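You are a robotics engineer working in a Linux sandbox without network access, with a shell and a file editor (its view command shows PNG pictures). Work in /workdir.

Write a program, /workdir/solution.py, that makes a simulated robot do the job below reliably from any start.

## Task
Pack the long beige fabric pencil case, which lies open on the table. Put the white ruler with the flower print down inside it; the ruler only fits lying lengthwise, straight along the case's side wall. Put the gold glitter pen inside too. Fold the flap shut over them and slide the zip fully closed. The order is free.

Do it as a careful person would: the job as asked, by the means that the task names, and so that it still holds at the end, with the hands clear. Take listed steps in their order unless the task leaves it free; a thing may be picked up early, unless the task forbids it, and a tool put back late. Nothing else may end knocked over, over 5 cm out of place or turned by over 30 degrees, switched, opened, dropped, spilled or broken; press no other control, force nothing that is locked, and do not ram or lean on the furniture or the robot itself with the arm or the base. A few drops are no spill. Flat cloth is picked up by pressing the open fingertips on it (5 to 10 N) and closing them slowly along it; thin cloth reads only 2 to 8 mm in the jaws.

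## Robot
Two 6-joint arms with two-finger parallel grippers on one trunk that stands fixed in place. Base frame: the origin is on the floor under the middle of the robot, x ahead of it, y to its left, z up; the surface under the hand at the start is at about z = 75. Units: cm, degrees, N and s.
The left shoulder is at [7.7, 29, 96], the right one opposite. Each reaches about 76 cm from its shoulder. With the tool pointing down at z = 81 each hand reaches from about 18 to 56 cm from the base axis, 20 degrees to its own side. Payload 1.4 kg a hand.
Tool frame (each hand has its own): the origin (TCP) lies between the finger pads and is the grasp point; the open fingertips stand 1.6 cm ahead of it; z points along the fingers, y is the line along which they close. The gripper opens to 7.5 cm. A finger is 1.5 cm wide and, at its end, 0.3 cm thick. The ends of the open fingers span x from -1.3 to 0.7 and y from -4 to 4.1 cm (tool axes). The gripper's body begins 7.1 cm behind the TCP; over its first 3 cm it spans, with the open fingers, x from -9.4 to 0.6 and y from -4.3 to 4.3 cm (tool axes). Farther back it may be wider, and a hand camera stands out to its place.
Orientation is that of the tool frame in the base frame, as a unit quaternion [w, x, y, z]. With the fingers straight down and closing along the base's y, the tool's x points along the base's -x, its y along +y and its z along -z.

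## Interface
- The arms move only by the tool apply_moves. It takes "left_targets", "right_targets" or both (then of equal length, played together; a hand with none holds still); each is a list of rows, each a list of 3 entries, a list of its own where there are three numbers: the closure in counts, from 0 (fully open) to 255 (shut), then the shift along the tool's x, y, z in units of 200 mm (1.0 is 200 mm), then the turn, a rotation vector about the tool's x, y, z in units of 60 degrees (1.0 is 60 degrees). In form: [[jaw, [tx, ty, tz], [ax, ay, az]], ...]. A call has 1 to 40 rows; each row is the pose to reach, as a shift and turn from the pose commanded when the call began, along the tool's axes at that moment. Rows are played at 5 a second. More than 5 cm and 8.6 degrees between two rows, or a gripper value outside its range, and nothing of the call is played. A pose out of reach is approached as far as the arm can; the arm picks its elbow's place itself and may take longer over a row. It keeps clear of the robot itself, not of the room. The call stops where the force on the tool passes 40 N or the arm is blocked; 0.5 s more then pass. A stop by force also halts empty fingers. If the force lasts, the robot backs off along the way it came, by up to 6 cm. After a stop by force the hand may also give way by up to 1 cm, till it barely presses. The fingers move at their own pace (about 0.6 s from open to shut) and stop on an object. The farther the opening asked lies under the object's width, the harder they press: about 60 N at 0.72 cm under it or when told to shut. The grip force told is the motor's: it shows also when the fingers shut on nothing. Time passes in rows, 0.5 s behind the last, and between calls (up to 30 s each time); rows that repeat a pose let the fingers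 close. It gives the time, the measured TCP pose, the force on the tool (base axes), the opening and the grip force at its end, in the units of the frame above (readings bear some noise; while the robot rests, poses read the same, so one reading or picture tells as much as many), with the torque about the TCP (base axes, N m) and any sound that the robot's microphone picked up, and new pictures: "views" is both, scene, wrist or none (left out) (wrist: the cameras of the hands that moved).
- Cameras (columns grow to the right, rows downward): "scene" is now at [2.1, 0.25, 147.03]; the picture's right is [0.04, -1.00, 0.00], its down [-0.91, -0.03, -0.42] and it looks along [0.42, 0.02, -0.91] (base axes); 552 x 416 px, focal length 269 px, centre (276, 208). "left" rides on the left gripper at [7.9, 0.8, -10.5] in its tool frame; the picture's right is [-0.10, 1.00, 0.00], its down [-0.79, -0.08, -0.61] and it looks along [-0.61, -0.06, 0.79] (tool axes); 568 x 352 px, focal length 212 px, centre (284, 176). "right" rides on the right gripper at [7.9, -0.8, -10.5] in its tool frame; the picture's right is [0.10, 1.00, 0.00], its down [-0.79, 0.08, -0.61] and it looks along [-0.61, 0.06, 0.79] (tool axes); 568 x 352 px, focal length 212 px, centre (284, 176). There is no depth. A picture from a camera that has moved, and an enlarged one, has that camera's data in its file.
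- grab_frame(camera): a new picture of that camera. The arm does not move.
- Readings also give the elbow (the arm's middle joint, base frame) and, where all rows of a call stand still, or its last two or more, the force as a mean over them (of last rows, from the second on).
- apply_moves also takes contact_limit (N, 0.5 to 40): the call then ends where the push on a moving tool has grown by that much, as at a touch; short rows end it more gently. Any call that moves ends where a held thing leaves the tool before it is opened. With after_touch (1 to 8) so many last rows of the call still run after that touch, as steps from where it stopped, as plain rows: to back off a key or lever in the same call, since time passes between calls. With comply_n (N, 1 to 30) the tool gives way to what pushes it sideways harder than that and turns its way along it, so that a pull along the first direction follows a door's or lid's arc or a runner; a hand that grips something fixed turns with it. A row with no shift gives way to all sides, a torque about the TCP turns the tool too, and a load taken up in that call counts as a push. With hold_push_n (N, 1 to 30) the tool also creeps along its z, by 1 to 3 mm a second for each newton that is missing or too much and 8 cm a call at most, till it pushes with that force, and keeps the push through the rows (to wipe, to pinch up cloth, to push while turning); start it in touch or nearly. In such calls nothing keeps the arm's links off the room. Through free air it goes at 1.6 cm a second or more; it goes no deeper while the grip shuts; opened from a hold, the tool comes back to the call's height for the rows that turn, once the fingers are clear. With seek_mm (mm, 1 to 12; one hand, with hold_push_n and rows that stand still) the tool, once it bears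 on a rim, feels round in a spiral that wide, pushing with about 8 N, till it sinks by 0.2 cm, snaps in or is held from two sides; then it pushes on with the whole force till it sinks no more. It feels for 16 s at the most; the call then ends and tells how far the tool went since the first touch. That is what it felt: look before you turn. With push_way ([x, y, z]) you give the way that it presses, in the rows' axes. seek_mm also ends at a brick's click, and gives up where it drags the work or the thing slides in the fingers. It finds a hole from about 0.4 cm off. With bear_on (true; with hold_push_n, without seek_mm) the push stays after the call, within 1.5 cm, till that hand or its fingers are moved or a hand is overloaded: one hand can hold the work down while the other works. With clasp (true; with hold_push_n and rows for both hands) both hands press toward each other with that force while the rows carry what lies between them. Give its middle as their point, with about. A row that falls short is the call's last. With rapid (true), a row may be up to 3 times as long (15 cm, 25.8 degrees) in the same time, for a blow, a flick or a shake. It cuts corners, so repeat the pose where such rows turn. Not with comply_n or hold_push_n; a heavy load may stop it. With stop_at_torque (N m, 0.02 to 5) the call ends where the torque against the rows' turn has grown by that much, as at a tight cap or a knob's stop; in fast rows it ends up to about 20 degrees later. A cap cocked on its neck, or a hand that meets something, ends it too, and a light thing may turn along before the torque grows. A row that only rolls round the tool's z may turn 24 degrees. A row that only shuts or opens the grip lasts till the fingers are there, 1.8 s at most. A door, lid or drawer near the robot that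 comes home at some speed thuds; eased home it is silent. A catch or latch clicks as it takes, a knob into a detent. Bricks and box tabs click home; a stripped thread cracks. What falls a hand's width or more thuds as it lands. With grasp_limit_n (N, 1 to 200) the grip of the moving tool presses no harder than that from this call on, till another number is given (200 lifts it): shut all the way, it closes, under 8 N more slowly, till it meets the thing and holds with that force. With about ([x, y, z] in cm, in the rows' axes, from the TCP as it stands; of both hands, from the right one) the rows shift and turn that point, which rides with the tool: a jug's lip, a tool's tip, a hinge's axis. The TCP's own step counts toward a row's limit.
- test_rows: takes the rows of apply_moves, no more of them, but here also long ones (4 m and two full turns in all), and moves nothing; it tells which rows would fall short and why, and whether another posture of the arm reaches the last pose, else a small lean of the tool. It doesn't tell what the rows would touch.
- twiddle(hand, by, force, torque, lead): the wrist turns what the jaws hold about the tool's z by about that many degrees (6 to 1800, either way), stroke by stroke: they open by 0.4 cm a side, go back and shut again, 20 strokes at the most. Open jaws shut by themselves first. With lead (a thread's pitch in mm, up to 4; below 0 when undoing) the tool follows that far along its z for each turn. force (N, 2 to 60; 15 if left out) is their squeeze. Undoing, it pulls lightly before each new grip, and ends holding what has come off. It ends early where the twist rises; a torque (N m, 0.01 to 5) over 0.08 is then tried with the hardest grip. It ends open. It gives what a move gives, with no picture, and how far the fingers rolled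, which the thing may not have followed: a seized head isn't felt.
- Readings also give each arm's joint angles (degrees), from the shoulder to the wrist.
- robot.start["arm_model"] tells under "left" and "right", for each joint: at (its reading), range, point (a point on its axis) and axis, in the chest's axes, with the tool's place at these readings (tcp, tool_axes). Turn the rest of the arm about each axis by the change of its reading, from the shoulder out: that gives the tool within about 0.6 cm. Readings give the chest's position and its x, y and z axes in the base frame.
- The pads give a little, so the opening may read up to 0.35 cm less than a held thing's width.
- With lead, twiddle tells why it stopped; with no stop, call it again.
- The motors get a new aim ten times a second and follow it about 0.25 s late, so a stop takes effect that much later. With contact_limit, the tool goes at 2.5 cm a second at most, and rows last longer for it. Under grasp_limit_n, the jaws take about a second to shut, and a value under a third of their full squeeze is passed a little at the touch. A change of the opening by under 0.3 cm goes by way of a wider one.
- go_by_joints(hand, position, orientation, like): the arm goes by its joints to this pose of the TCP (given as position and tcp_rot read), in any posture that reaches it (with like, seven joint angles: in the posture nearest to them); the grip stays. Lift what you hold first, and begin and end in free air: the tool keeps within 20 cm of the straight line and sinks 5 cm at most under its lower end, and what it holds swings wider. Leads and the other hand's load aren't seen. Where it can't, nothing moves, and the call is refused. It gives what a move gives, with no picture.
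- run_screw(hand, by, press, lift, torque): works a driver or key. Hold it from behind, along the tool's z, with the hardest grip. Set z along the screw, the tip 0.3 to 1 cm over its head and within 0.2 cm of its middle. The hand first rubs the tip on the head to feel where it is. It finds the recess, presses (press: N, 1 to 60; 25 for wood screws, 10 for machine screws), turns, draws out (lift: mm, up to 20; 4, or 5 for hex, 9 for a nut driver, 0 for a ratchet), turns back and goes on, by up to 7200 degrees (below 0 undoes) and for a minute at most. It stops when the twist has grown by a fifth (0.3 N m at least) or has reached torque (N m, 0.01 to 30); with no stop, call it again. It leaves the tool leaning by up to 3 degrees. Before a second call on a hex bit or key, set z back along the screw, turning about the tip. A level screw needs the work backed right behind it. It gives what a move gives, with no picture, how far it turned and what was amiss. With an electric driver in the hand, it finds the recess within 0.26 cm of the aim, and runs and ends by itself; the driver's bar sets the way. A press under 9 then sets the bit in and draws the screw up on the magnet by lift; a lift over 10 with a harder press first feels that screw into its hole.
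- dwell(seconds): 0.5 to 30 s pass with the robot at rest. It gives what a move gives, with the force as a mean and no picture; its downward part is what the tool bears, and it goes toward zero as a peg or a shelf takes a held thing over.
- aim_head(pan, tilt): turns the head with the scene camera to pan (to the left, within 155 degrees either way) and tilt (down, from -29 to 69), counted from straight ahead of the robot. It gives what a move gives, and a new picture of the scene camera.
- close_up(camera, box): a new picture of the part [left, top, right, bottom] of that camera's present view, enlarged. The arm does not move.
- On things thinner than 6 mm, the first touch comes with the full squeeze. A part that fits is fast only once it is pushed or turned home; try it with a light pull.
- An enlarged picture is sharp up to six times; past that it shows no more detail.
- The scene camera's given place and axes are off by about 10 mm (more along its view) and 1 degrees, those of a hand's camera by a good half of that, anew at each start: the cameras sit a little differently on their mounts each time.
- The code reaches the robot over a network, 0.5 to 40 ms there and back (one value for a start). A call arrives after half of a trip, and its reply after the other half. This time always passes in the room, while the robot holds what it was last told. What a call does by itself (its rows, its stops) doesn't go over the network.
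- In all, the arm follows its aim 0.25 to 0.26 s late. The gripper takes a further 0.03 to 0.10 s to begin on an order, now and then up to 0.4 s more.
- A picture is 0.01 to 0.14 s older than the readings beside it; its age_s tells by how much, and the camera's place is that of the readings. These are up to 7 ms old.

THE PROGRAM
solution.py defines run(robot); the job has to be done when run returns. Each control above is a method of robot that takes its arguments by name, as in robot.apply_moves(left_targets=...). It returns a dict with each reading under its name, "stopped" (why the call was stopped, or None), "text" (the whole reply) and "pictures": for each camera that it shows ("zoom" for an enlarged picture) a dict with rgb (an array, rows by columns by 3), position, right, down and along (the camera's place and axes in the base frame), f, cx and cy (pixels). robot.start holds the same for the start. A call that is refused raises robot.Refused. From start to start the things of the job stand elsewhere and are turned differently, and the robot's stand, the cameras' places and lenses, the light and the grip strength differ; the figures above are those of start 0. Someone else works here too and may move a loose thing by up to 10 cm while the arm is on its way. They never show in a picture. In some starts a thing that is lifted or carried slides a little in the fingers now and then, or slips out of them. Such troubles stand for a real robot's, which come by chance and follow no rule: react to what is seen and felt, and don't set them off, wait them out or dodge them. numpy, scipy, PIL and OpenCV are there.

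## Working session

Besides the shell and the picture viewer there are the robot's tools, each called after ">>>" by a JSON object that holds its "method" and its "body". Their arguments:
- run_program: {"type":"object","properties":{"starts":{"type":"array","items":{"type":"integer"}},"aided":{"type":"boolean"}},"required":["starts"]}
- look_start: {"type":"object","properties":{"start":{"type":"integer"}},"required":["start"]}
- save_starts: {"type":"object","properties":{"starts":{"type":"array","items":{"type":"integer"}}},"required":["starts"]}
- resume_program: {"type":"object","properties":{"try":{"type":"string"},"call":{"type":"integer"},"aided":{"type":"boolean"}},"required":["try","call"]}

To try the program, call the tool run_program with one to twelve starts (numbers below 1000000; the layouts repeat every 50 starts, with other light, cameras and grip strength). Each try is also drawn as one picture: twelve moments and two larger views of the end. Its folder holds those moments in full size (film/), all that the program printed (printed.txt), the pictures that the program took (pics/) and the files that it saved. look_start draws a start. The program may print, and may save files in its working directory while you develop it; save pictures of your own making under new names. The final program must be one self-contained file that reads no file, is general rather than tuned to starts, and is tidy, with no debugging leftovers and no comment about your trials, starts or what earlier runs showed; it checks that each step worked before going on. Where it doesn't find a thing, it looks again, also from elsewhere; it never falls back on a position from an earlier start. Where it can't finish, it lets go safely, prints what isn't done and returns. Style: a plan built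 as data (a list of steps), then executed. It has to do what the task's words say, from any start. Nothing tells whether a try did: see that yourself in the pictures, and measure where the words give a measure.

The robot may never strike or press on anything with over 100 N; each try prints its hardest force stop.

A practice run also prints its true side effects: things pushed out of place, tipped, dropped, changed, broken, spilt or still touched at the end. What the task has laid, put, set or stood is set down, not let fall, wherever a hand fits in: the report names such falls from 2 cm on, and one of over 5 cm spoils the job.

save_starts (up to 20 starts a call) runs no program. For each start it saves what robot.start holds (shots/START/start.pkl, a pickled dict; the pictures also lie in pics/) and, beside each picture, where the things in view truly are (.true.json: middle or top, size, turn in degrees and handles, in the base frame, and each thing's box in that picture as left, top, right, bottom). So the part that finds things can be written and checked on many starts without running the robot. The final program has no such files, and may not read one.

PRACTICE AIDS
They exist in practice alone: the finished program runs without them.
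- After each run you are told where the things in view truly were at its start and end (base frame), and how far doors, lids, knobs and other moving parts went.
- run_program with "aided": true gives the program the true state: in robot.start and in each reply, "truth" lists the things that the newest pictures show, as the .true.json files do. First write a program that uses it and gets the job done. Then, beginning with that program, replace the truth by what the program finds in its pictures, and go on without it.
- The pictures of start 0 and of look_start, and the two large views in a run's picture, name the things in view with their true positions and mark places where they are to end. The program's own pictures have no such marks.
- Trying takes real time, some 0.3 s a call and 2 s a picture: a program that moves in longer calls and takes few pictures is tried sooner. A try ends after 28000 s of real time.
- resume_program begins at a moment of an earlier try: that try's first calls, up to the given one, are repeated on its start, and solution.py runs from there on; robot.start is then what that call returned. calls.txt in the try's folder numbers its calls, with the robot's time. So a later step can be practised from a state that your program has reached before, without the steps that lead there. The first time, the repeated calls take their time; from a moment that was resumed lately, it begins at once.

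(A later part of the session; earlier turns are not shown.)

```bash
cd /workdir && cat src/e_carry.py src/f_pack.py src/h_run.py
```

```text
from d_find import *

# ---------------------------------------- picking up and carrying

CARRY_HEIGHT = 7.0
PITCHES = (-10, 0, 10, 20, 30)
Grasp = collections.namedtuple('Grasp', 'along width force')
GRASPS = {'ruler': Grasp(0.0, 3.0, 18), 'pen': Grasp(-4.5, 1.0, 25)}
OPENINGS = {'ruler': {0: 4.7}, 'pen': {0: 3.5, -26: 2.4, 26: 2.4}}  # for each lean that the hand may come down with
BODY_BOX, FLAP_BOX, RING_BOX = np.array([[(-9.2, -2.4, -1.0), (9.2, 2.4, 4.8)], [(-9.2, -4.0, 2.0), (9.2, -2.4, 4.8)],
                                         [(9.2, -1.9, -1.0), (12.8, 2.1, 3.8)]])


def clearance(job, pose, gap):
    """How far a hand in this pose, with its jaws at this gap, stays from the case, its open flap and its ring."""
    local = carry(inv(job.places['case']) @ pose, np.vstack([fingers(gap), Arm.HOUSING]))
    return min(norm(local - np.clip(local, *box), axis=1).min() for box in (BODY_BOX, FLAP_BOX, RING_BOX))


def clear_of_ring(job, name):
    """The shift along the case that takes the thing out from under the key ring, if it lies there."""
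    case, free = job.places['case'], RING_BOX[1, 0] + 1.8
    footprint = np.mgrid[-1:1:17j, -1:1:3j, 0:1].reshape(3, -1).T * CORNERS[name].max(0)
    x, y, z = carry(inv(case) @ job.places[name], footprint).T
    return shift(*case[:3, 0] * (free - x[(x > 8) & (abs(y) < 3) & (z < 1.5)].min(initial=free)))


def room_around(job, name, pose):
    """How far a thing in this pose is from the other things, seen from above."""
    def axis(pose):
        return carry(pose, np.outer(np.linspace(-8, 8, 9), [1, 0, 0]))[:, :2]

    return min(cdist(axis(pose), axis(job.places[other])).min() for other in job.loose if other != name)


def over_thing(along, z, pitch, lean):
    """The hand this high over its grip, in the thing's frame; it leans sideways about the pen's axis."""
    return shift(z=PEN_RADIUS) @ turn(x=lean) @ hand(along, 0, z - PEN_RADIUS, pitch)


def rate_pick(job, arm, name, lying, along, pitch, lean=0):
    """How well the arm can grip a thing that lies so, or 2 cm farther off, at this point along it."""
    poses = [lying @ over_thing(along - back, z, pitch, lean) for back, z in ((0, 0), (0, -1), (2, 4), (3, 10))]
    outward = poses[0][:3, 3] - arm_root(arm.side)
    ease = min(arm.ease(poses), max(arm.ease([shift(*2 * outward / norm(outward)) @ poses[0]]), -40))
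    room, above = (clearance(job, shift(z=z) @ poses[0], OPENINGS[name][lean]) for z in (0, 1.5 * is_propped(lying)))
    return ease - abs(pitch) / 2 - abs(lean) / 2 - 6 * max(1.5 - room, 0) if above > 0.15 else -np.inf


def pick(job, arm, name, flip, along, pitch, lean=0):
    """Grips the thing across its width with the fingertips on the desk, and lifts it."""
    grasp = GRASPS[name]
    job.places[name] = job.places[name] @ turn(z=flip)

    def above(z, back=0):
        return job.places[name] @ over_thing(along - back, z, pitch, lean)

    arm.aim_jaws(7.5)
    arm.travel(above(10, 3))
    sight(job, arm, name, 5)
    hover = (3.5, 2) if clearance(job, above(3.5, 2), 7.5) > 1.5 else (6.5, 1)
    print('hover', hover, round(clearance(job, above(3.5, 2), 7.5), 1), round(clearance(job, above(0), OPENINGS[name][lean]), 1))  # DEV
    arm.settle(above(*hover))
    sight(job, arm, name)
    require(apart(arm.goal, above(*hover))[0] < 1.5, f'the {name} has moved')
    arm.grip(OPENINGS[name][lean])
    arm.settle(above(1.5))
    arm.line(above(-0.4), step=0.6, free=False)
    arm.press(0.7, 0.4 if is_propped(job.places[name]) else 1.5)
    arm.grip(0, grasp.force)
    require(abs(arm.gap - grasp.width) < 0.4, f'the fingers missed the {name}')
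    arm.load, arm.held, arm.width = name, inv(hand(along, 0, 0, pitch)), arm.gap
    note(job, 'gripped', arm)  # DEV
    low, high = (clear_of_ring(job, name) @ above(z) for z in (1.1, CARRY_HEIGHT))
    print('aside', apart(low, above(1.1))[0].round(1))  # DEV
    arm.follow(between(arm.goal, above(1.1), 0.7, 5) + between(above(1.1), low, 1, 5) + between(low, high, 2, 5))
    note(job, 'lifted', arm)  # DEV
    require(arm.holds, f'the {name} slipped out')


def pick_anyhow(job, name):
    """Picks the thing up wherever it is best gripped; by its very end only as a last resort. Returns the arm."""
    end = CORNERS[name][:, 0].max() - 0.9
    costs = {0: 0, -3: 3, 3: 3, -5.5: 5.5, 5.5: 5.5, -end: 40, end: 40}
    ways = itertools.product(job.arms, (0, 180), costs, PITCHES, OPENINGS[name])
    rating, arm, *way = best((rate_pick(job, arm, name, job.places[name] @ turn(z=flip), along, *angles) - costs[along],
                              arm, flip, along, *angles) for arm, flip, along, *angles in ways)
    print('relay', name, rating, arm.side, way)  # DEV
    require(rating > -np.inf, f'the {name} is out of reach')
    pick(job, arm, name, *way)
    return arm


def clutter(job, spot, eye=None):
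    """How much the desk's colours stand out at and around a thing in this spot: under it, or behind it for the eye."""
    points = carry(spot, np.mgrid[-10:11, -4:5, 0:1].reshape(3, -1).T)
    if eye is not None:
        points = eye + (points - eye) * (eye[2] - DESK) / np.maximum(eye[2] - points[:, 2:], 0.1)
    colours = sample(job.scene.soft, job.scene.project(carry(inv(job.scene_error), points)))
    return abs(colours - np.median(colours, 0)).max(1)


def set_down(job, arm, rate=lambda spot: 0):
    """Lays what the hand holds on a bare part of the desk."""
    name = arm.load

    def rated(spot, lean):
        pose = spot @ turn(x=lean) @ inv(arm.held)
        pose = shift(z=-arm.height(pose)) @ pose
        ease = arm.ease([pose, shift(z=CARRY_HEIGHT) @ pose])
        if ease < 0 or clearance(job, pose, arm.gap) < 1:
            return -np.inf, spot, pose
        return ease + rate(spot) - clutter(job, spot).max() / 3 - apart(pose, arm.pose)[0] / 4, spot, pose

    lean = min((0, 65, -65), key=lambda lean: (turn(x=lean) @ inv(arm.held))[2, 2])
    spots = [shift(x, y, DESK) @ turn(z=z)
             for x in range(34, 47, 4) for y in range(-28, 29, 4) for z in range(0, 360, 30)]
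    rating, spot, pose = best(rated(spot, lean) for spot in spots if room_around(job, name, spot) > 9)
    print('set down', name, round(rating) if rating > -1e9 else rating, spot[:2, 3], round(heading(spot)), lean)  # DEV
    require(rating > -np.inf, f'there is no place to lay the {name}')
    arm.travel(shift(z=CARRY_HEIGHT) @ pose)
    arm.line(shift(z=0.5) @ pose)
    arm.press(0.4, 2.5)
    arm.load, job.places[name] = None, spot
    arm.grip(arm.gap + 1.5)
    arm.line(shift(z=CARRY_HEIGHT + 2) @ pose)
    arm.park()


def choose_way(job, name, puts):
    """The best of the puts (rating, arm, pitch, ...), with the end to pick the thing by.

    Where the thing rests on the case, or none goes well with the way it lies, it is first laid where one does.
    """
    def rated(lying):
        return best((put[0] + rate_pick(job, put[1], name, lying @ turn(z=flip), GRASPS[name].along, put[2])
                     - abs(heading(lying @ turn(z=flip))) / 30, flip, put) for put in puts for flip in (0, 180))

    puts = [put for put in puts if put[0] > -np.inf]
    require(puts, 'the case is out of reach')
    if is_propped(job.places[name]) or rated(job.places[name])[0] < -15:
        set_down(job, pick_anyhow(job, name), lambda spot: rated(spot)[0])
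    rating, flip, put = rated(job.places[name])
    print(name, 'plan', round(rating), flip, put[1].side, put[2:])  # DEV
    return flip, *put[1:]


def on_edge(giver):
    """From the ruler's frame to one whose z runs across its face toward the hand that takes it from the giver."""
    return shift(z=0.1) @ turn(x=90 * SIDES[giver.side])


def face_grip(pitch):
    """The grip on the faces of the ruler on edge, just under its upper edge."""
    return hand(-4, 0, 0.35, pitch)


def meeting_place(job, giver, gives, taker, takes):
    """Where both hands, gripping so, can hold the ruler: near where it lies, and over the bare desk."""
    def rated(pose):
        near = norm(pose[:2, 3] - job.places['ruler'][:2, 3]) / 3 + 3 * max(9 - room_around(job, 'ruler', pose), 0)
        grips = [(giver, [pose @ gives, pose @ gives @ shift(x=1, z=-9)]),
                 (taker, [pose @ takes, pose @ takes @ shift(z=-8)])]
        if min(carry(poses[0], arm.HOUSING)[:, 2].min() for arm, poses in grips) < DESK + 6.5:
            return -np.inf, pose
        behind = clutter(job, pose, (grips[0][1][1] @ giver.mount)[:3, 3]).mean()
        return min(arm.ease(poses) for arm, poses in grips) - near - behind / 4, pose

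    rating, pose = best(rated(shift(x, y, DESK + z) @ turn(z=yaw) @ turn(y=-tilt) @ turn(x=-roll * SIDES[giver.side]))
                        for z in (8.5, 12) for x in (42, 37, 47) for y in range(-30, 31, 6) for yaw in (0, -20, 20)
                        for tilt in (0, -15, 15) for roll in (45, 33, 57))
    print('meeting', rating, pose[:3, 3], rotation_vector(pose).round(), 'room', room_around(job, 'ruler', pose))  # DEV
    require(rating > -np.inf, 'the hands can not meet')
    return pose


def take_ruler(job, giver, flip, pitch, taker_pitch):
    """Picks the ruler up by its edges and passes it to the other hand, which grips its faces."""
    taker, takes = job.other(giver), on_edge(giver) @ face_grip(taker_pitch)
    meeting = meeting_place(job, giver, hand(0, 0, 0, pitch), taker, takes)
    waiting, sign = meeting @ takes @ shift(z=-8), SIDES[taker.side]
    waiting[1, 3] = sign * max(sign * waiting[1, 3], sign * job.places['ruler'][1, 3] + 24, sign * meeting[1, 3] + 18)
    taker.aim_jaws(2.5)
    if taker.ease([waiting]) > 0:
        taker.travel(waiting)
    pick(job, giver, 'ruler', flip, 0, pitch)
    giver.travel(meeting @ inv(giver.held))
    measure_load(giver, giver, [1, 0.03, 0.2, 0.3, 4, 0.3])
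    taker.travel(giver.pose @ giver.held @ takes @ shift(z=-8))
    require(giver.holds, 'the ruler slipped out')
    grip = giver.pose @ giver.held @ takes
    taker.settle(grip @ shift(z=-2.5), 0.3)
    taker.settle(grip, step=1.0)
    note(job, 'met', giver)  # DEV
    taker.grip(0.9)
    with contextlib.suppress(Trouble):
        taker.grip(0, 25)
    if taker.gap > 0.3:
        taker.grip(0)
    require(0.05 < taker.gap < 0.3, 'the second hand missed the ruler')
    taker.load, taker.held, taker.width = 'ruler', inv(takes), taker.gap
    giver.load = None
    giver.grip(6)
    note(job, 'taken', taker)  # DEV
    giver.aim_jaws(7.5)
    giver.line(giver.goal @ shift(z=-4), giver.goal @ shift(x=1, z=-9))
    measure_load(taker, giver, [1, 0.6, 0.3, 1, 1, 4])
    giver.park()
    return taker
from e_carry import *


# ---------------------------------------- packing

# Leans for going into the opening, each with its cost.
RULER_ROLLS = ((-18, 0), (-10, 2), (-28, 5), (10, 2))
PEN_ROLLS = ((-20, 0), (-10, 3), (-28, 3), (0, 7), (10, 12))


def slot(case, roll, flip):
    """The middle of the case's opening, leaning by the roll."""
    return case @ shift(0, -0.97, 3.5) @ turn(x=-roll) @ turn(z=flip)


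def ruler_path(case, roll, flip):
    """Poses of the ruler on edge: one end dips in and slides home, the other follows, and it goes down."""
    floor = -3.05 / np.cos(np.radians(roll))
    corners = ((-7.2, 5.0, 10), (-7.2, 1.5, 10), (-7.2, -0.9, 10), (-8.45, -0.9, 10), (-8.5, -0.9, 0), (-8.3, floor, 0))
    return [slot(case, roll, flip) @ shift(x, 0, z) @ turn(y=-tilt) @ shift(8.2, 0, 1.55) for x, z, tilt in corners]


def pen_path(case, roll, flip):
    """Poses of the pen, gripped near its high end: the low end dips in, slides home and goes down to the floor."""
    corners = ((-5.0, 7.5), (-5.0, 3.8), (-5.0, 1.3), (-3.4, 1.0), (-3.4, -0.1))
    return [slot(case, roll, flip) @ shift(x, 0, z) @ turn(y=11) @ shift(4.5, 0, -PEN_RADIUS) for x, z in corners]


def put_in(job, arm, path, gaps, lean):
    """Brings the load along the path into the case and sets the jaws to the gaps; they come out along the lean."""
    name = arm.load
    arm.travel(path()[0])
    sight(job, arm, 'case')
    high, over, *way, down = path()
    arm.settle(over, 0.2)
    note(job, 'over', arm)  # DEV
    for poses in (way, [down]):
        require(arm.holds, f'the {name} slipped out')
        arm.line(*poses, step=0.7, free=False)
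        note(job, 'in', arm)  # DEV
        require(arm.miss()[2] < 0.7, f'the {name} does not go in')
    for gap in gaps:
        arm.grip(gap)
    require(abs(arm.gap - arm.width) > 0.12, f'the {name} stays between the fingers')
    arm.load = None
    job.loose.remove(name)
    out = slot(job.places['case'], lean, 0)[:3, 2]
    arm.line(shift(*3 * out) @ arm.goal, step=0.6, free=False)
    arm.line(high)
    note(job, 'let go', arm, name)  # DEV
    arm.park()


def pack_ruler(job):
    """Puts the ruler into the case on its edge, leaning so that it lies down on its print where the arms allow."""
    def puts(giver):
        for (roll, cost), flip, pitch in itertools.product(RULER_ROLLS, (0, 180), (15, 5, 25, 35)):
            poses = [pose @ face_grip(pitch) for pose in ruler_path(job.places['case'], roll, flip)]
            print_up = SIDES[giver.side] * np.cos(np.radians(flip)) * roll < 0
            yield job.other(giver).ease(poses) - cost - abs(pitch - 15) / 3 - 30 * print_up, roll, flip, pitch

    def path():
        return [pose @ inv(taker.held @ on_edge(giver)) for pose in ruler_path(job.places['case'], roll, flip)]

    if 'ruler' not in job.loose:
        return
    chosen = {giver: best(puts(giver)) for giver in job.arms}
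    ways = [(rating, giver, pitch, *put) for giver, (rating, *put) in chosen.items() for pitch in PITCHES]
    end, giver, pitch, roll, flip, taker_pitch = choose_way(job, 'ruler', ways)
    taker = take_ruler(job, giver, end, pitch, taker_pitch)
    put_in(job, taker, path, [0.65], np.sign(roll) * max(abs(roll), 23))


def pack_pen(job):
    """Lowers the pen into the case, one end first."""
    def puts(arm, pitch):
        for (roll, cost), flip in itertools.product(PEN_ROLLS, (0, 180)):
            poses = [pose @ hand(along, 0, 0, pitch) for pose in pen_path(job.places['case'], roll, flip)]
            yield arm.ease(poses) - cost, arm, pitch, roll, flip

    def path():
        return [pose @ inv(arm.held) for pose in pen_path(job.places['case'], roll, flip)]

    if 'pen' not in job.loose:
        return
    along = GRASPS['pen'].along
    ways = [best(puts(arm, pitch)) for arm in job.arms for pitch in PITCHES]
    end, arm, pitch, roll, flip = choose_way(job, 'pen', ways)
    pick(job, arm, 'pen', end, along, pitch)
    put_in(job, arm, path, [1.5, 0.35], roll)
from g_close import *


# ---------------------------------------- the plan

def clear_hands(job):
    """Lays down what the hands still hold, and takes them away from the things."""
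    job.reply = job.robot.dwell(seconds=0.5)
    for arm in job.arms:
        if arm.load and not arm.holds:
            job.places[arm.load], arm.load = arm.pose @ arm.held, None
    for arm in sorted(job.arms, key=lambda arm: arm.load is not None):
        with contextlib.suppress(Trouble):
            if arm.height(arm.pose) < 13:
                if not arm.load:
                    arm.grip(arm.gap + 0.7)
                arm.goal = arm.pose
                arm.line(arm.goal @ shift(z=-5), step=1.0, free=False)
        with contextlib.suppress(Trouble):
            arm.line(shift(z=max(CARRY_HEIGHT - arm.height(arm.goal), 0)) @ arm.goal)
        if arm.load:
            set_down(job, arm)
        arm.park()


# What each step is for, the step, and how many tries it gets.
PLAN = [('find the case, the ruler and the pen', survey, 3),
        ('measure the arms against the case', calibrate, 4),
        ('put the ruler into the case', pack_ruler, 25),
        ('put the pen into the case', pack_pen, 15),
        ('fold the flap shut', fold_flap, 4),
        ('close the zip', close_zip, 16),
        ('leave the case in its place', put_back, 3),
        ('take the hands away', clear_hands, 3)]


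def attempt(job, task, step, tries):
    """Does a step; after a trouble it clears the hands, looks at the desk anew and tries again."""
    for count in range(tries):
        try:
            if count:
                clear_hands(job)
                survey(job)
            step(job)
            return True
        except (Trouble, job.robot.Refused) as trouble:
            print(f'Trying to {task}: {trouble}')
            say(f'[{job.reply["t"]:.0f}] {step.__name__}: {str(trouble)[:100]}'); dev_trouble(job)  # DEV
    return False


def run(robot):
    job = Job(robot)
    dev_start(job)  # DEV
    for index, (task, step, tries) in enumerate(PLAN):
        if not attempt(job, task, step, tries):
            attempt(job, *PLAN[-1])
            print('Not done:', '; '.join(task for task, _, _ in PLAN[index:-1]))
            dev_end(job)  # DEV
            return
    print('The ruler and the pen are in the case, and its zip is closed.')
    dev_end(job)  # DEV
```

```bash
cd /workdir && cat src/g_close.py; cat src/z_dev.py
```

```text
from f_pack import *

# ---------------------------------------- the flap and the zip

NIB = [0.45, 0, TIP]  # the fingertips' foremost point, in the tool's frame
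ZIP_OPEN, ZIP_SHUT = -7.45, 8.55  # the slider's middle along the case
STRETCHES = [(-3.0, 0), (0.5, 25), (3.5, 25), (ZIP_SHUT + 0.4, 50)]  # where a draw may end, each with its merit
PRESS, HOLD, DRAW, TUG = np.array([(0, 0, -8), (0, 0, -13), (2.5, 0, 0), (6, 0, 0)])  # forces in the case's axes
# Stances of a hand over a spot of the case, each after its cost.
UPRIGHT = [(abs(pitch) / 2 + abs(lean), turn(x=lean) @ turn(z=flip) @ hand(NIB[0], 0, 0, pitch))
           for flip in (0, 180) for pitch in range(-30, 41, 10) for lean in range(-24, 25, 8)]
LEANING = [((x * x + y * y) / 200, turn(x, y) @ turn(z=z) @ hand(0, 0, 0))
           for x in range(-56, 57, 14) for y in range(-56, 57, 14) for z in range(0, 360, 20) if np.hypot(x, y) < 60]


class Station:
    """A hand, and a way to hold it, for work with some force at some spots on the case."""

    def __init__(self, job, arm, cost, stance, spots, force):
        self.job, self.arm, self.stance = job, arm, stance
        self.poses = [self.at(*spot) for spot in spots]
        self.rating = arm.ease(self.poses) - cost
        if self.rating > -np.inf:
            pose, force = self.poses[-1], job.places['case'][:3, :3] @ force
            _, excess = arm.give(pose, force)
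            self.rating = min(self.rating, arm.ease([arm.strained(pose, force)]) - cost) - 18 * (excess - 1)

    def at(self, x, y, z):
        """The tool's pose that puts the lowest point of its fingertips at this spot of the case."""
        return self.job.places['case'] @ shift(x, y, z) @ self.stance

    def spot(self):
        """Where on the case the fingertips are."""
        return carry(inv(self.job.places['case']) @ self.arm.pose, NIB)

    def go_over(self, x, y):
        """Brings the open hand over this spot and looks at the case. Returns the view and the case's shape."""
        self.arm.aim_jaws(7.5)
        self.arm.travel(self.at(x, y, 8.5))
        return sight(self.job, self.arm, 'case', 2)

    def touch(self, gap, way, depth=0.5):
        """Brings the fingertips, this far apart, along the way to the case's top, until they touch it."""
        self.arm.grip(gap, 30)
        self.arm.settle(self.at(*way[0]))
        self.arm.line(*(self.at(*spot) for spot in way[1:]), step=0.5, free=False)
        self.arm.press(depth, depth + 0.7)
        require(self.spot()[2] > 2.7, 'the fingers found no top to the case')

    def push(self, force, along=0):
        """Pushes with this force, given in the case's axes, and moves so far along the case."""
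        axes = self.job.places['case'][:3, :3]
        self.arm.push(axes @ force, along * axes[:, 0])

    def bears(self):
        """Tells whether the fingertips press on the case, and not on the desk beside it."""
        return self.arm.reading('ft_force')[2] > 4 and self.spot()[2] > 1.8

    def rise(self):
        self.arm.line(shift(z=DESK + 9 - self.arm.goal[2, 3]) @ self.arm.goal, step=1.0, free=False)


def stations(job, arms, stances, spots, force):
    """The stations that reach all these spots, and can push with the force at the last one."""
    every = (Station(job, arm, cost, stance, spots, force) for arm in arms for cost, stance in stances
             if carry(stance, Arm.HOUSING)[:, 2].min() > 0.5)
    return [station for station in every if station.rating > -np.inf]


def covered(view, case):
    """Tells whether the case's opening looks like the fabric on the other side of the zip."""
    band = prism(np.arange(-6, 6.1, 0.5), [(y, 3.95) for y in (0.8, 1.0, 1.2, 1.4)])
    fabric, opening = (np.log(sample(view.soft, view.project(carry(case, band * [1, y, 1]))) + 12) for y in (1, -1))
    return np.median(abs(fabric - opening).mean(1)) < 0.25


def fold_flap(job):
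    """Sweeps the flap up by closing the fingers round the case, then presses it down."""
    found = stations(job, job.arms, UPRIGHT, [(0, -1, 1.2), (0, -1, 8.5), (0, -1, 4)], PRESS)
    require(found, 'the case is out of reach')
    station = max(found, key=lambda station: station.rating)
    arm, at = station.arm, station.at
    print('station', station.rating, arm.side, dev_stance(station))  # DEV
    job.other(arm).park()
    station.go_over(0, -0.9)
    arm.settle(at(0, -0.9, 5.5))
    arm.line(at(0, -0.9, 1.5), step=1.0)
    for gap, y in ((6.8, -0.7), (6.1, -0.45), (5.4, -0.2), (5.4, 0)):
        arm.aim_jaws(gap)
        arm.line(at(0, y, 1.5), free=False)
    arm.grip(0, 10)
    note(job, 'squeezed', arm)  # DEV
    arm.grip(6.5)
    arm.line(at(0, 0, 6), step=1.0)
    station.go_over(0, -0.9)
    station.touch(0, [(0, -1.7, 6), (0, -1.5, 4.6), (0, -0.8, 3.7)])
    station.push(PRESS)
    note(job, f'pressed {station.spot()} F {arm.reading("ft_force")}', arm)  # DEV
    pressed = station.bears() and station.spot()[2] < 4.7
    station.rise()
    view, shape = station.go_over(0, -0.9)
    print('flap', pressed, shape is SHUT_CASE, covered(view, job.places['case']))  # DEV
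    require(pressed and (shape is SHUT_CASE or covered(view, job.places['case'])), 'the flap is not shut')
    job.shapes['case'] = [SHUT_CASE]


def side_views(job):
    """Hands, with poses in which their cameras show the whole zip aslant from its side; the best come first."""
    case, views = job.places['case'], {}
    for arm, (cost, stance) in itertools.product(job.arms, LEANING):
        pose = case @ shift(z=4) @ stance @ shift(x=-1.5, z=-7.5)
        eye = (inv(case) @ pose @ arm.mount)[:3, 3] - [0, 0, 4]
        ends = carry(inv(pose @ arm.mount) @ case, [(-9.5, 0, 4.5), (9.5, 0, 4.5)])
        in_view = (abs(ends[:, :2] / ends[:, 2:] + [0, 0.45]) < [1.15, 0.27]).all()
        slant = np.degrees(np.arctan2(eye[1], eye[2]))
        if in_view and abs(abs(slant) - 43) < 10 and arm.height(pose) > 7.5:
            rating = arm.ease([pose]) - abs(abs(slant) - 43) - abs(eye[0] - 2) - apart(arm.pose, pose)[0] / 8
            views.setdefault((arm, slant > 0), []).append((rating, arm, pose))
    ranked = sorted(map(best, views.values()), key=lambda view: -view[0])
    return [(arm, pose) for rating, arm, pose in ranked if rating > -np.inf]


def slider_signs(view, case, xs):
    """How much the slider's tab stands out from the fabric, by its ends and its grey, if its middle is at these xs."""
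    eye = carry(inv(case), view.pose[:3, 3]) - [0, 0, 4]

    def colours(xs):
        points = prism(xs, [(-eye[1] / eye[2] * up, 4.65) for up in np.arange(-0.3, 0.35, 0.1)])
        return np.log(sample(view.soft, view.project(carry(case, points.reshape(len(xs), -1, 3)))) + 12)

    rear, front = (gaussian_filter(colours(xs + end), (2.8, 0, 0), order=(1, 0, 0)) for end in (-0.72, 0.72))
    overhangs = xs + 0.72 + (xs - eye[0]) * 0.65 / eye[2] > 8.8
    ends = np.where(overhangs, 0.3 * (rear * rear).mean((1, 2)), -(rear * front).mean((1, 2)))
    warmth = gaussian_filter(colours(xs - 0.35) @ [1, 0, -1], (4, 0))
    return np.sqrt(np.sqrt(np.maximum(ends, 0)) * np.maximum(np.median(warmth, 0) - warmth, 0).mean(1))


def find_slider(job):
    """Where along the case the slider is. It looks from one side after the other until there is little doubt."""
    xs, signs, views = np.arange(-7.8, 8.8, 0.05), 0, side_views(job)
    require(views, 'neither hand can get a view of the zip')
    for arm, pose in views:
        job.other(arm).park()
        arm.aim_jaws(7.5)
        arm.travel(pose)
        view, _ = sight(job, arm, 'case', 5)
        case = job.places['case']
        view = arm.look(box_around(view, carry(case, prism((-9.5, 9.5), [(0, 4), (0, 5)])), 1.05, 95))
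        expected = [ZIP_OPEN] if job.slider is None else carry(inv(case), job.slider)[:, 0]
        surprise = abs(xs - np.clip(xs, min(expected), max(expected)))
        signs = signs + slider_signs(view, case, xs) * (1 + 1.5 * np.exp(-(surprise / 1.5) ** 2))
        x = xs[signs.argmax()]
        lead = signs.max() / (signs[abs(xs - x) > 1.8].max() + 0.005)
        dev_slider(job, view, x, signs.max(), lead); print('   expected', np.round(expected, 2))  # DEV
        if lead > 2.5:
            break
    require(lead > (1 if surprise[signs.argmax()] < 1 else 1.5), 'the slider is not seen')
    return x


def plan_stretch(job, start):
    """A station that draws the slider on from the start, and how far; and one that holds the case down, and where."""
    def drawers(arm, end):
        spots = [(start, 0, 8.5), (end, 0, 8.5), (start, 0, 4), (end + 0.5, 0, 4)]
        for station in stations(job, [arm], UPRIGHT, spots, TUG if end > ZIP_SHUT else DRAW):
            coming = [shift(-3, 9 * SIDES[arm.side], 2) @ pose for pose in station.poses[:2]]
            yield station, np.vstack([arm.balls(pose) for pose in station.poses + coming])

    def holders(arm, x):
        found = stations(job, [arm], LEANING, [(x, 0, 8.5), (x, 0, 3.5)], HOLD)
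        return [(station, x, arm.balls(station.at(x, 0, 4))) for station in found]

    ways = []
    for arm in job.arms:
        holds = [hold for x in (-7.6, -4.5, 7.6) for hold in holders(job.other(arm), x)]
        for end, merit in STRETCHES:
            for (drawer, a), (holder, x, b) in itertools.product(drawers(arm, end), holds):
                if end > min(start + 1.5, ZIP_SHUT) and not start - 4 < x < end + 4:
                    room = (cdist(a[:, :3], b[:, :3]) - a[:, 3:] - b[:, 3]).min()
                    if room > 0.5:
                        rating = merit + drawer.rating + 0.7 * holder.rating + 10 * min(room, 2.5)
                        ways.append((rating, drawer, end, holder, x))
                        ROOM[ways[-1][1:]] = room  # DEV
    require(ways, 'the zip is out of reach')
    _, drawer, end, holder, hold = best(ways)  # DEV
    print(f'stretch {start:.1f} {end:.1f} hold {hold} room {ROOM[best(ways)[1:]]:.1f}', drawer.arm.side, round(drawer.rating), dev_stance(drawer), 'holder', round(holder.rating), dev_stance(holder))  # DEV
    return best(ways)[1:]


def draw_slider(job, start):
    """One hand holds the case down; the other pinches the slider and draws it on. Tells if that was to its stop."""
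    drawer, end, holder, hold = plan_stretch(job, start)
    arm = drawer.arm
    arm.park()
    holder.go_over(hold, 0)
    holder.touch(0, [(hold, 0, 5.3), (hold, 0, 3.7)])
    holder.push(HOLD)
    note(job, f'held {holder.spot()} F {holder.arm.reading("ft_force")}', holder.arm)  # DEV
    drawer.go_over(min(start + 4, end) if drawer.stance[0, 0] > 0 else start, 0)
    slant = abs(drawer.stance[2, 1])
    drawer.touch(2.0, [(start, 0, 5.3), (start, 0, 3.7)], 0.45 + slant)
    z0 = drawer.spot()[2]  # DEV
    arm.settle(shift(z=arm.miss()[2] + 0.13 - slant) @ arm.goal, 0.07)
    try:
        arm.grip(0)
    except Trouble:
        holder.push(HOLD)
    note(job, f'pinched {drawer.spot()} from {z0:.2f}', arm); dev_holder(holder, arm)  # DEV
    require(0.2 < arm.gap < 0.8, 'the fingers missed the slider')
    offset = drawer.spot()[0] - start
    stages = [(DRAW, x) for x in np.linspace(start, end, int((end - start) / 3) + 2)[1:]]
    for force, x in stages + [(TUG, end)] * (end > ZIP_SHUT):
        dev_holder(holder, arm)  # DEV
        require(holder.bears(), 'the case is not held down')
        slider = drawer.spot() - [offset, 0, 0]
        step = np.clip(x - slider[0], 0, 3.5)
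        job.slider = carry(job.places['case'], [slider, slider + [step, 0, 0]])
        drawer.push(force, step)
        note(job, f'drawn {x:.1f} {drawer.spot()} F {arm.reading("ft_force")}', arm)  # DEV
        require(arm.gap > 0.2, 'the slider slipped out')
        job.slider = carry(job.places['case'], [drawer.spot() - [offset, 0, 0]])
    dev_holder(holder, arm)  # DEV
    drawer.push(DRAW / 3)
    arm.grip(2.2)
    for station in (drawer, holder):
        station.rise()
        station.arm.park()
    note(job, 'zipped', arm)  # DEV
    return end > ZIP_SHUT


def close_zip(job):
    """Closes the zip stretch by stretch, until the slider has been drawn against its stop and is seen there."""
    x = find_slider(job)
    while True:
        start, stopped = x, draw_slider(job, x)
        x = find_slider(job)
        require(x > min(start + 1, ZIP_SHUT - 0.9), 'the slider has not moved on')
        if stopped and (x > ZIP_SHUT - 0.45 or x < start + 0.2):
            return


def put_back(job):
    """Looks whether the work has pushed the case away from its place, and if so lifts it back there."""
    for _ in range(3):
        distance, angle = apart(job.places['case'], job.home)
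        if distance < 3 and angle < 15:
            return
        found = stations(job, job.arms, [(cost, stance) for cost, stance in UPRIGHT if abs(stance[2, 1]) < 0.2],
                         [(0, 0, 8.5), (0, 0, 1.0)], PRESS / 8)
        require(found, 'the case is out of reach')
        station = max(found, key=lambda way: way.rating + way.arm.ease([job.home @ shift(z=2) @ way.stance]))
        arm, home = station.arm, job.home @ shift(z=1) @ station.stance
        job.other(arm).park()
        station.go_over(0, 0)
        arm.settle(station.at(0, 0, 5.5))
        arm.line(station.at(0, 0, 1), step=1.0)
        arm.grip(0, 10)
        require(arm.gap > 4, 'the fingers missed the case')
        arm.line(station.at(0, 0, 2), shift(z=1) @ home, shift(z=-0.3) @ home, step=1.0, free=False)
        arm.grip(7.5)
        station.rise()
        job.places['case'] = job.home
        station.go_over(0, 0)
    raise Trouble('the case is out of its place')
import pickle
np.set_printoptions(precision=2,suppress=True,linewidth=170)
NAMES={'ruler':'floral ruler','pen':'glitter pen','case':'pencil case'}
KNOWN={}; LOG=[]
say=print
def print(*a):
    with open('log.txt','a') as f: say(*a,file=f)
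def truth(job):
    r=job.robot.test_rows(left_targets=[[0,[0,0,0],[0,0,0]]]); now={}
    for t in r.get('truth') or []:
        if 'top' not in t: now[t['name']]=t
    KNOWN.update(now); return now
def true_case():
    c=KNOWN['pencil case']; return shift(*c['centre'])@turn(z=c['yaw'])@shift(z=-2)
def centre(job,name): return np.array([0,0,{'ruler':.1,'pen':.55,'case':2}[name]])
def note(job,tag,arm,name=None):
    T=truth(job); name=name or arm.load; s=f"  [{job.reply['t']:.0f}s] {tag} {arm.side[0]} gap {arm.gap:.2f} miss {arm.miss()}"
    if 'pencil case' in KNOWN:
        C=true_case()
        if name and NAMES[name] in T:
            t=T[NAMES[name]]; s+=f" | {name} in case {carry(inv(C),t['centre'])} z{np.array(t['foot_top_z'])-75} yaw {(t['yaw']-KNOWN['pencil case']['yaw']+90*(name=='ruler')+90)%180-90:.0f} tilt {t['tilt']}"
            if tag=='let go' and name=='pen' and NAMES['ruler'] in T: s+=f" RULER tilt {T[NAMES['ruler']]['tilt']}"
            if arm.load: s+=f" err(tool) {carry(inv(arm.pose),t['centre'])-carry(arm.held,centre(job,name))}"
        if 'pencil case' in T:
            c=T['pencil case']; d=inv(job.places['case'])@C; s+=f" | case {d[:3,3]} {rotation_vector(d)[2]:.0f} t{c['tilt']}"
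        s+=''.join(f" {n[12:]} {T[n]['now']}" for n in ('pencil case flap','pencil case zip') if n in T)
    print(s)
def dev_draw(view,shape,pose,tag):
    rel=inv(view.pose)@pose; P,n=outline(view,rel,shape,.4); u=view.pixels(carry(rel,P)); im=view.rgb.astype(np.uint8)[:,:,::-1].copy()
    for p,k,o in zip(u,n,view.sees(u)):
        if o: cv2.line(im,tuple((p*16).astype(int)),tuple(((p+k*2.5)*16).astype(int)),(0,255,0),1,cv2.LINE_AA,4)
    cv2.imwrite(f'v{len(LOG):02d}_{tag}.jpg',im)
def dev_sight(job,arm,name,view,quality,pose,shape):
    T=truth(job); t=T.get(NAMES[name]); d=inv(job.places[name])@pose
    print(f"  sight {name} {arm.side[0]} q {quality:.2f} change {d[:3,3]} {rotation_vector(d)}",'err '+str(carry(inv(pose),t['centre'])-centre(job,name)) if t else '')
    dev_draw(view,shape,pose,name)
    LOG.append(dict(kind='sight',name=name,side=arm.side,rgb=view.rgb.astype(np.uint8),cam=view.pose,f=view.f,tool=arm.pose,gap=arm.gap,load=arm.load,held=arm.held,guess=job.places[name],pose=pose,truth=T))
def dev_load(arm,view,quality,pose):
    job=JOB[0]
    T=truth(job); t=T.get(NAMES[arm.load]); d=inv(arm.pose@arm.held)@pose
    print(f"  load {arm.side[0]} q {quality:.2f} change {d[:3,3]} {rotation_vector(d)}",'err '+str(carry(inv(pose),t['centre'])-centre(job,arm.load)) if t else '')
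    dev_draw(view,SHAPES[arm.load][0],pose,'load')
    LOG.append(dict(kind='load',name=arm.load,side=arm.side,rgb=view.rgb.astype(np.uint8),cam=view.pose,f=view.f,tool=arm.pose,gap=arm.gap,held=arm.held,pose=pose,truth=T))
def dev_end(job):
    pickle.dump(LOG,open('log.pkl','wb'))
    job.robot.aim_head(pan=150,tilt=-20)

JOB=[]
def dev_start(job): JOB.append(job)
def dev_trouble(job):
    T=truth(job)
    if 'pencil case' in KNOWN:
        for n in ('ruler','pen'):
            if NAMES[n] in T and n in job.loose:
                t=T[NAMES[n]]; print(f"    {n} at {np.array(t['centre'])} in case {carry(inv(true_case()),t['centre'])} z{np.array(t['foot_top_z'])-75} yaw {(t['yaw']-KNOWN['pencil case']['yaw']+90*(n=='ruler')+90)%180-90:.0f} tilt {t['tilt']}")
def dev_slider(job,view,x,a,b):
    truth(job); z=KNOWN.get('pencil case zip',{}).get('now',np.nan)
    print(f'  slider {x:.2f} true {8.55-z:.2f} sign {a:.3f} {b:.3f}')
    LOG.append(dict(kind='slider',rgb=view.rgb.astype(np.uint8),cam=view.pose,f=view.f,centre=view.centre,pose=job.places['case'],zip=z,x=x))
def dev_stance(s):
    z=-s.stance[:3,2]; return f"[lean {np.degrees(np.arctan2(z[0],z[2])):.0f} {np.degrees(np.arctan2(z[1],z[2])):.0f} cam {np.degrees(np.arctan2(s.stance[1,0],s.stance[0,0])):.0f}]"
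def dev_holder(holder,arm):
    print(f"      holder {holder.spot()} F {np.array(holder.arm.reading('ft_force'))} drawer F {np.array(arm.reading('ft_force'))}")
ROOM={}

def dev_send(arm,reply,n):
    with open('sends.txt','a') as f:
        q=solve(arm.side,arm.command)
        say(f"{reply['t']:.1f} {arm.side[0]} n{n} cmd {q.round(1)} lag {(q-arm.angles).round(1)} off {np.round(apart(arm.command,arm.read),1)} z {arm.read[2,3]:.2f} F {arm.reading('ft_force')} J {arm.reading('joint angles')}",file=f)
        if reply['stopped'] and 'left the tool' not in reply['stopped']: say(reply['text'],file=f)

def dev_prop(job,arm,name,view,rating,pose,near):
    T=truth(job); t=T.get(NAMES[name])
    print(f"  prop {name} {arm.side[0]} rating {rating:.2f} z {pose[2,3]-75:.1f} tilt {np.degrees(np.arccos(pose[2,2])):.0f}",('err '+str(carry(inv(pose),t['centre'])-centre(job,name))+f" true tilt {t['tilt']}") if t else '')
    dev_draw(view,SHAPES[name][0],pose,'prop')
    LOG.append(dict(kind='prop',name=name,side=arm.side,rgb=view.rgb.astype(np.uint8),clear=view.clear,cam=view.pose,f=view.f,near=near,pose=pose,truth=T,case=job.places['case']))
```

```bash
cd /workdir && cat t70.py t73.py exp_collect.py exp_path.py; ls runs | tail -40; ls -la /tmp/pens.pkl
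```

```text
import sys,glob,pickle; sys.path.insert(0,'src')
from d_find import *
from multiprocessing import Pool
def prep(d):
    D=pickle.load(open(d+'/data.pkl','rb')); out=[]
    for e in D:
        vs=[]
        guess=e['case']
        guess=D[0]['case']@inv(D[0]['true_case'])@e['true_case']
        for v in e['views']:
            view=hand_view(v['picture'],v['tool'],v['mount'],7.5)
            q,pose=search(view,OPEN_CASE,guess,[1,1,.25,.7,.7,3],2)
            vs.append(dict(picture=v['picture'],tool=v['tool'],mount=v['mount'],case=pose,q=q))
        pens=sorted([v for v in e['views'] if v['pen'] is not None],key=lambda v:v['button'])
        pen=inv(e['true_case'])@pens[-1]['pen'] if pens else None
        out.append(dict(run=d[14:],tag=e['tag'],views=vs,pen=pen,button=bool(pens) and pens[-1]['button'],moved=apart(D[0]['true_case'],e['true_case'])))
    return out
if __name__=='__main__':
    with Pool(6) as p: R=sum(p.map(prep,[f[:-9] for f in sorted(glob.glob('runs/056_*/data.pkl'))]),[])
    pickle.dump(R,open('/tmp/pens.pkl','wb'))
    for k,e in enumerate(R): print(k,e['run'],e['tag'],None if e['pen'] is None else e['pen'][:3,3].round(1),e['button'],np.round([v['q'] for v in e['views']],2),np.round(e['moved'],1))
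import sys,glob,pickle,time; sys.path.insert(0,'src')
from d_find import *
R=pickle.load(open('/tmp/pens.pkl','rb'))

def new_gold(view, case, old, old_case):
    def colours(image):
        return np.log(cv2.GaussianBlur(image, (0, 0), 1.2) + 12) @ np.float32([(0.33, 2, 4), (0.33, 0, -4), (0.33, -2, 0)])
    def warped(now, then, z):
        square = prism((-9, 9), [(-3, z), (3, z)])
        warp = cv2.getPerspectiveTransform(*(np.float32(v.project(carry(pose, square))) for v, pose in ((old, then), (view, now))))
        return colours(cv2.warpPerspective(old.rgb, warp, view.clear.shape[::-1]))
    seen, before = colours(view.rgb), [warped(case, old_case, 3.5), warped(old_case, old_case, 0.5)]
    change = np.min([norm(seen - np.roll(b, s, (0, 1)), axis=2) for b in before[:NW] for s in itertools.product((-2, 0, 2), repeat=2)], 0)
    fabric = np.median(sample(before[0], view.project(carry(case, prism(range(-8, 9), [(1.2, 4)]))))[:, 1])
    return cv2.GaussianBlur(np.clip(change / TH - 0.3, 0, 1) * np.clip((seen[..., 1] - fabric) / WS + W0, 0, 1), (0, 0), BL)

def fit_line(views, maps, case):
    def votes(points):
        pixels = [view.project(carry(case, points)) for view in views]
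        seen = [view.sees(p) for view, p in zip(views, pixels)]
        return sum(sample(m, p) * s for m, p, s in zip(maps, pixels, seen)) / (sum(seen) + 0.5)
    def rated(lines):
        lines[:, 3:] /= norm(lines[:, 3:], axis=1, keepdims=True) + 1e-9
        points = lines[:, None, :3] + np.linspace(-7, 7, 15)[:, None] * lines[:, None, 3:]
        return votes(points).mean(1) + np.minimum(points[..., 2].min(1) - 0.5, 0)
    rng = np.random.default_rng(0)
    grid = np.mgrid[-20:20:0.5, -15:15:0.5, 0.5:7:0.5].reshape(3, 80, -1).transpose(1, 2, 0)
    hot = grid.reshape(-1, 3)[np.argsort(-votes(grid).ravel())[:400]]
    a, b = rng.choice(hot, (2, 6000))
    lines = np.c_[a + rng.uniform(0, 1, (6000, 1)) * (b - a), b - a][norm(b-a,axis=1)>2]
    for size in np.geomspace(1, 0.1, 10):
        lines = np.repeat(lines[np.argsort(-rated(lines))[:30]], 50, 0)
        lines += size * rng.normal(size=lines.shape) * ([0.3] * 3 + [0.05] * 3)
        lines[:, :3] += size * rng.normal(size=(len(lines), 1)) * lines[:, 3:]
    r = rated(lines)
    return r.max(), lines[r.argmax()], rated
NW,TH,WS,W0,BL=2,.25,.3,1,2
for a in sys.argv[1:]: exec(a)
if __name__=='__main__':
  bad=0
  for k,e in enumerate(R):
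    if e['tag']=='ref': continue
    ref=[r for r in R if r['run']==e['run']][0]; views=[];maps=[]; t=time.time()
    for v,o in zip(e['views'],ref['views']):
        view,old=(hand_view(v['picture'],v['tool'],v['mount'],7.5) for v in (v,o))
        maps.append(new_gold(view,v['case'],old,o['case'])); view.pose=inv(v['case'])@view.pose; views.append(view)
    s,l,rated=fit_line(views,maps,np.eye(4))
    P=e['pen']@shift(z=.55); err=carry(inv(P),l[:3]); ang=np.degrees(np.arccos(abs(P[:3,0]@l[3:])))
    b=norm(err[1:])>.5 or abs(err[0])>1.5 or ang>6; bad+=b
    print(k,e['run'],P[:3,3].round(1),f'score {s:.2f} true {rated(np.r_[P[:3,3],P[:3,0]][None])[0]:.2f} err',err.round(1),f'{ang:.0f}','BAD'*int(b))
  print(bad,time.time()-t)


DATA = []


def true_pen(job):
    T = truth(job); t = T.get('glitter pen')
    if t is None: return None
    c = np.array(t['centre']); b = T.get('pen button')
    if b: tilt = np.degrees(np.arcsin(np.clip((c[2] - b['centre'][2]) / 7.3, -1, 1))); sure = True
    else:
        span = t['foot_top_z'][1] - t['foot_top_z'][0]
        tilt = np.degrees(np.arcsin(np.clip((span - 1.35) / 13.7, 0, 1))) * (span > 1.7); sure = tilt < 2
        def cost(tilt):
            ax = carry(inv(true_case()) @ shift(*c) @ turn(z=t['yaw']) @ turn(y=-tilt), prism(np.linspace(-7, 7, 57), [(0, 0)]))
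            d = cdist(ax, SKIN).min(1)
            inside = (abs(ax[:, 0]) < 9.2) & (abs(ax[:, 1]) < 2.4) & (ax[:, 2] < 3.9)
            low = (ax[:, 2] < 3.5)
            return abs(d.min() - 0.5) + 3 * ((inside & low).any() and (~inside & low).any())
        tilt = min((tilt, -tilt), key=cost)
    return shift(*c) @ turn(z=t['yaw']) @ turn(y=-tilt) @ shift(z=-.55)


real_sight = sight
def sight(job, arm, name, span=3.0):
    if name == 'pen' and is_propped(job.places[name]):
        old = job.places['case']
        with contextlib.suppress(Trouble): real_sight(job, arm, 'case', 2)
        job.places['pen'] = job.places['case'] @ inv(old) @ job.places['pen']
        return
    return real_sight(job, arm, name, span)


def shoot(job, arm, tag, poses):
    views = []
    for pose in poses:
        arm.aim_jaws(7.5); arm.travel(pose)
        pic = arm.picture()
        pen = true_pen(job)
        views.append(dict(picture={k: pic[k] for k in ('rgb', 'f', 'cx', 'cy', 'position', 'right', 'down', 'along')}, tool=arm.pose, mount=arm.mount,
                          pen=pen, button='pen button' in truth(job), truth=truth(job)))
    arm.park()
    DATA.append(dict(tag=tag, side=arm.side, views=views, case=job.places['case'], true_case=true_case(), last=job.places['pen']))
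    pens = sorted([v for v in views if v['pen'] is not None], key=lambda v: v['button'])
    return pens[-1]['pen'] if pens else None


def run(robot):
    job = Job(robot); dev_start(job)
    for step in PLAN[:3]: attempt(job, *step)
    rng = np.random.default_rng(int(abs(job.places['case'][1, 3]) * 1000))
    viewer = job.arms[int(job.places['case'][1, 3] < 0)]
    poses = viewpoints(viewer, job.home)
    try:
        shoot(job, viewer, 'ref', poses)
        for k in range(DROPS):
            for n in range(3):
                try:
                    if n:
                        clear_hands(job)
                        job.places['pen'] = job.places['case'] @ inv(true_case()) @ true_pen(job)
                    arm = pick_anyhow(job, 'pen')
                    note(job, 'FETCHED', arm)
                    for _ in range(400):
                        if rng.random() < .55 - .4 * (k > DROPS - 3): x, y, yaw = rng.uniform(-9, 9), rng.uniform(-7, 7), rng.uniform(0, 360)
                        else: x, y, yaw = rng.uniform(-6, 6), rng.uniform(-4, 3) if k > DROPS - 3 else rng.choice([-4.3, 1.4, 1.4]), rng.normal(0, 9) + 180 * rng.integers(2)
                        p = job.places['case'] @ shift(x, y, rng.uniform(7.5, 9.5)) @ turn(z=yaw) @ turn(y=rng.uniform(0, 11)) @ turn(x=rng.uniform(-15, 15)) @ inv(arm.held)
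                        if arm.ease([p]) > 8 and arm.height(p) > 6.5: break
                    arm.travel(p)
                    with contextlib.suppress(Trouble): arm.grip(arm.gap + 2)
                    break
                except Trouble as t:
                    say(k, str(t)[:70]); print('TROUBLE', t)
            else:
                say('GAVE UP', k); break
            robot.dwell(seconds=1.5)
            clear_hands(job); print('DROP', k); dev_trouble(job)
            pen = shoot(job, viewer, k, poses)
            if pen is None: break
            local = inv(true_case()) @ pen
            job.places['pen'] = job.places['case'] @ local
            if abs(local[0, 3]) < 4 and abs(local[1, 3]) < 2 and local[2, 3] < 1.2: say('inside', k); break
    except Exception as e:
        say('ERR', repr(e))
    pickle.dump(DATA, open('data.pkl', 'wb'))
    dev_end(job)


real_put_in = put_in
STATE = {'left': DROPS, 'rng': None}


def put_in(job, arm, path, gaps, lean):
    if arm.load != WHAT or not STATE['left']:
        return real_put_in(job, arm, path, gaps, lean)
    rng = STATE['rng'] = STATE['rng'] or np.random.default_rng(int(abs(job.places['case'][1, 3]) * 1000))
    STATE['left'] -= 1
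    way = []
    arm.follow = lambda p, free=True: way.extend(p)
    arm.travel(path()[0]); del arm.follow
    way = [p for a, b in zip(way, way[1:] + [path()[1]]) for p in between(a, b, 1.0, 2)]
    def off(p): return abs(carry(inv(job.places['case']) @ p @ arm.held, [[-6, 0, 0], [0, 0, 0], [6, 0, 0]])[:, :2])
    near = [k for k, p in enumerate(way) if (off(p) < [10, 5]).all(1).any()]
    k = near[int(len(near) * rng.uniform(0, 0.5 if STATE['left'] else 1))]
    arm.follow(way[k % 3:k + 1:3])
    print('DROP', k, 'of', len(way), 'near from', near[0]); name = arm.load
    with contextlib.suppress(Trouble): arm.grip(arm.gap + 2)
    job.reply = job.robot.dwell(seconds=1.5)
    raise Trouble('dropped on purpose')


real_survey = survey
def survey(job):
    try: real_survey(job)
    finally:
        loose = job.loose; job.loose = [WHAT]; dev_trouble(job); job.loose = loose


def peek(job):
    found = stations(job, job.arms, UPRIGHT, [(0, -1, 1.2), (0, -1, 8.5), (0, -1, 4)], PRESS)
    max(found, key=lambda station: station.rating).go_over(0, -0.9)
    print('DROP end'); job.loose = [WHAT]; dev_trouble(job)


PLAN = PLAN[:2] + [(t, s, 7) for t, s, _ in PLAN[2:3 + (WHAT == 'pen')]] + [('peek', peek, 1), PLAN[-1]]
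051_start1277
051_start1296
052_start1302
052_start1308
052_start1314
052_start1320
052_start1326
052_start1332
052_start1338
052_start1344
052_start1353
052_start1360
052_start1372
052_start1385
053_start1326
053_start1385
054_start1326
055_start12
055_start16
055_start21
055_start25
055_start29
055_start3
055_start33
055_start37
055_start41
055_start44
055_start48
055_start7
056_start53
056_start57
056_start62
056_start66
056_start71
056_start76
056_start79
056_start83
056_start87
056_start91
056_start94
-rw-r--r-- 1 agent agent 150144353 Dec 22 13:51 /tmp/pens.pkl
```

```bash
cd /workdir && ls runs | cut -d_ -f1 | uniq -c | tr '\n' ' '; echo; for r in 038 039 040 041 042 043 044 045 046 047 048 049 050 051 052; do for d in runs/${r}_*; do n=$(grep -c -i "pen slipped\|left the tool" $d/printed.txt); [ $n -gt 0 ] && echo "$d $n $(tail -1 $d/printed.txt | cut -c1-100)"; done; done
```

```text
      1 002       1 005       1 006       1 007       1 008       1 009       1 010       1 011       1 012       1 013       1 014       2 015       2 016       8 017       1 018       1 019      12 020       3 021       4 022       3 023       6 024       8 025       6 026       1 027       6 028       8 029       1 030       8 031       8 032       8 033       8 034       8 035       7 036       3 037      10 038       2 039      12 040      10 041       6 042       8 043       2 044       6 045      12 046       4 047       6 048       6 049       6 050      12 051      12 052       2 053       1 054      12 055      11 056 
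runs/038_start315 1 Not done: fold the flap shut; close the zip; leave the case in its place
runs/040_start370 2 [590] close_zip: the right arm stopped short: stopped in row 7 (right hand): the held thing left the
runs/040_start396 1 [169] pack_pen: the pen is not where it was
runs/041_start418 1 [104] pack_ruler: the left arm stopped short: stopped in row 6 (left hand): the held thing left the 
runs/041_start428 1 [209] fold_flap: the left arm stopped short: stopped in row 1 (left hand): the held thing left the t
runs/042_start520 2 [600] close_zip: the right arm stopped short: stopped in row 9 (right hand): the arm was blocked (ha
runs/042_start541 1 [463] close_zip: the fingers missed the slider
runs/042_start570 1 [396] close_zip: the fingers missed the slider
runs/043_start527 1 [186] pack_pen: the pen has moved
runs/043_start547 2 [146] pack_ruler: the left arm stopped short: stopped in row 6 (left hand): the held thing left the 
runs/043_start620 1 [147] pack_ruler: the ruler is not seen in the hand
runs/043_start670 1 [429] close_zip: the right arm stopped short: stopped in row 8 (right hand): the held thing left the
runs/045_start529 1 [105] pack_ruler: the left arm stopped short: stopped in row 7 (left hand): the held thing left the 
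runs/045_start770 1 [189] pack_pen: the pen slipped out
runs/046_start1046 1 Not done: put the ruler into the case; put the pen into the case; fold the flap shut; close the zip;
runs/046_start1070 1 The ruler and the pen are in the case, and its zip is closed.
runs/047_start11 3 GAVE UP 2
runs/048_start23 3 GAVE UP 2
runs/048_start28 2 GAVE UP 4
runs/048_start34 1 GAVE UP 2
runs/049_start23 2 [588] fetch: the left arm stopped short: stopped in row 11 (left hand): the held thing left the tool
runs/049_start28 3 [544] fetch: the left arm stopped short: stopped in row 1 (left hand): the held thing left the tool;
runs/049_start34 2 GAVE UP 2
runs/050_start14 3 [235] drop_first: dropped on purpose
runs/050_start9 1 [148] drop_first: the right arm stopped short: stopped in row 7 (right hand): the held thing left th
runs/050_start96 2 [370] drop_first: the ruler is not seen on the desk
runs/052_start1360 1 The ruler and the pen are in the case, and its zip is closed.
runs/052_start1385 1 The ruler and the pen are in the case, and its zip is closed.
```

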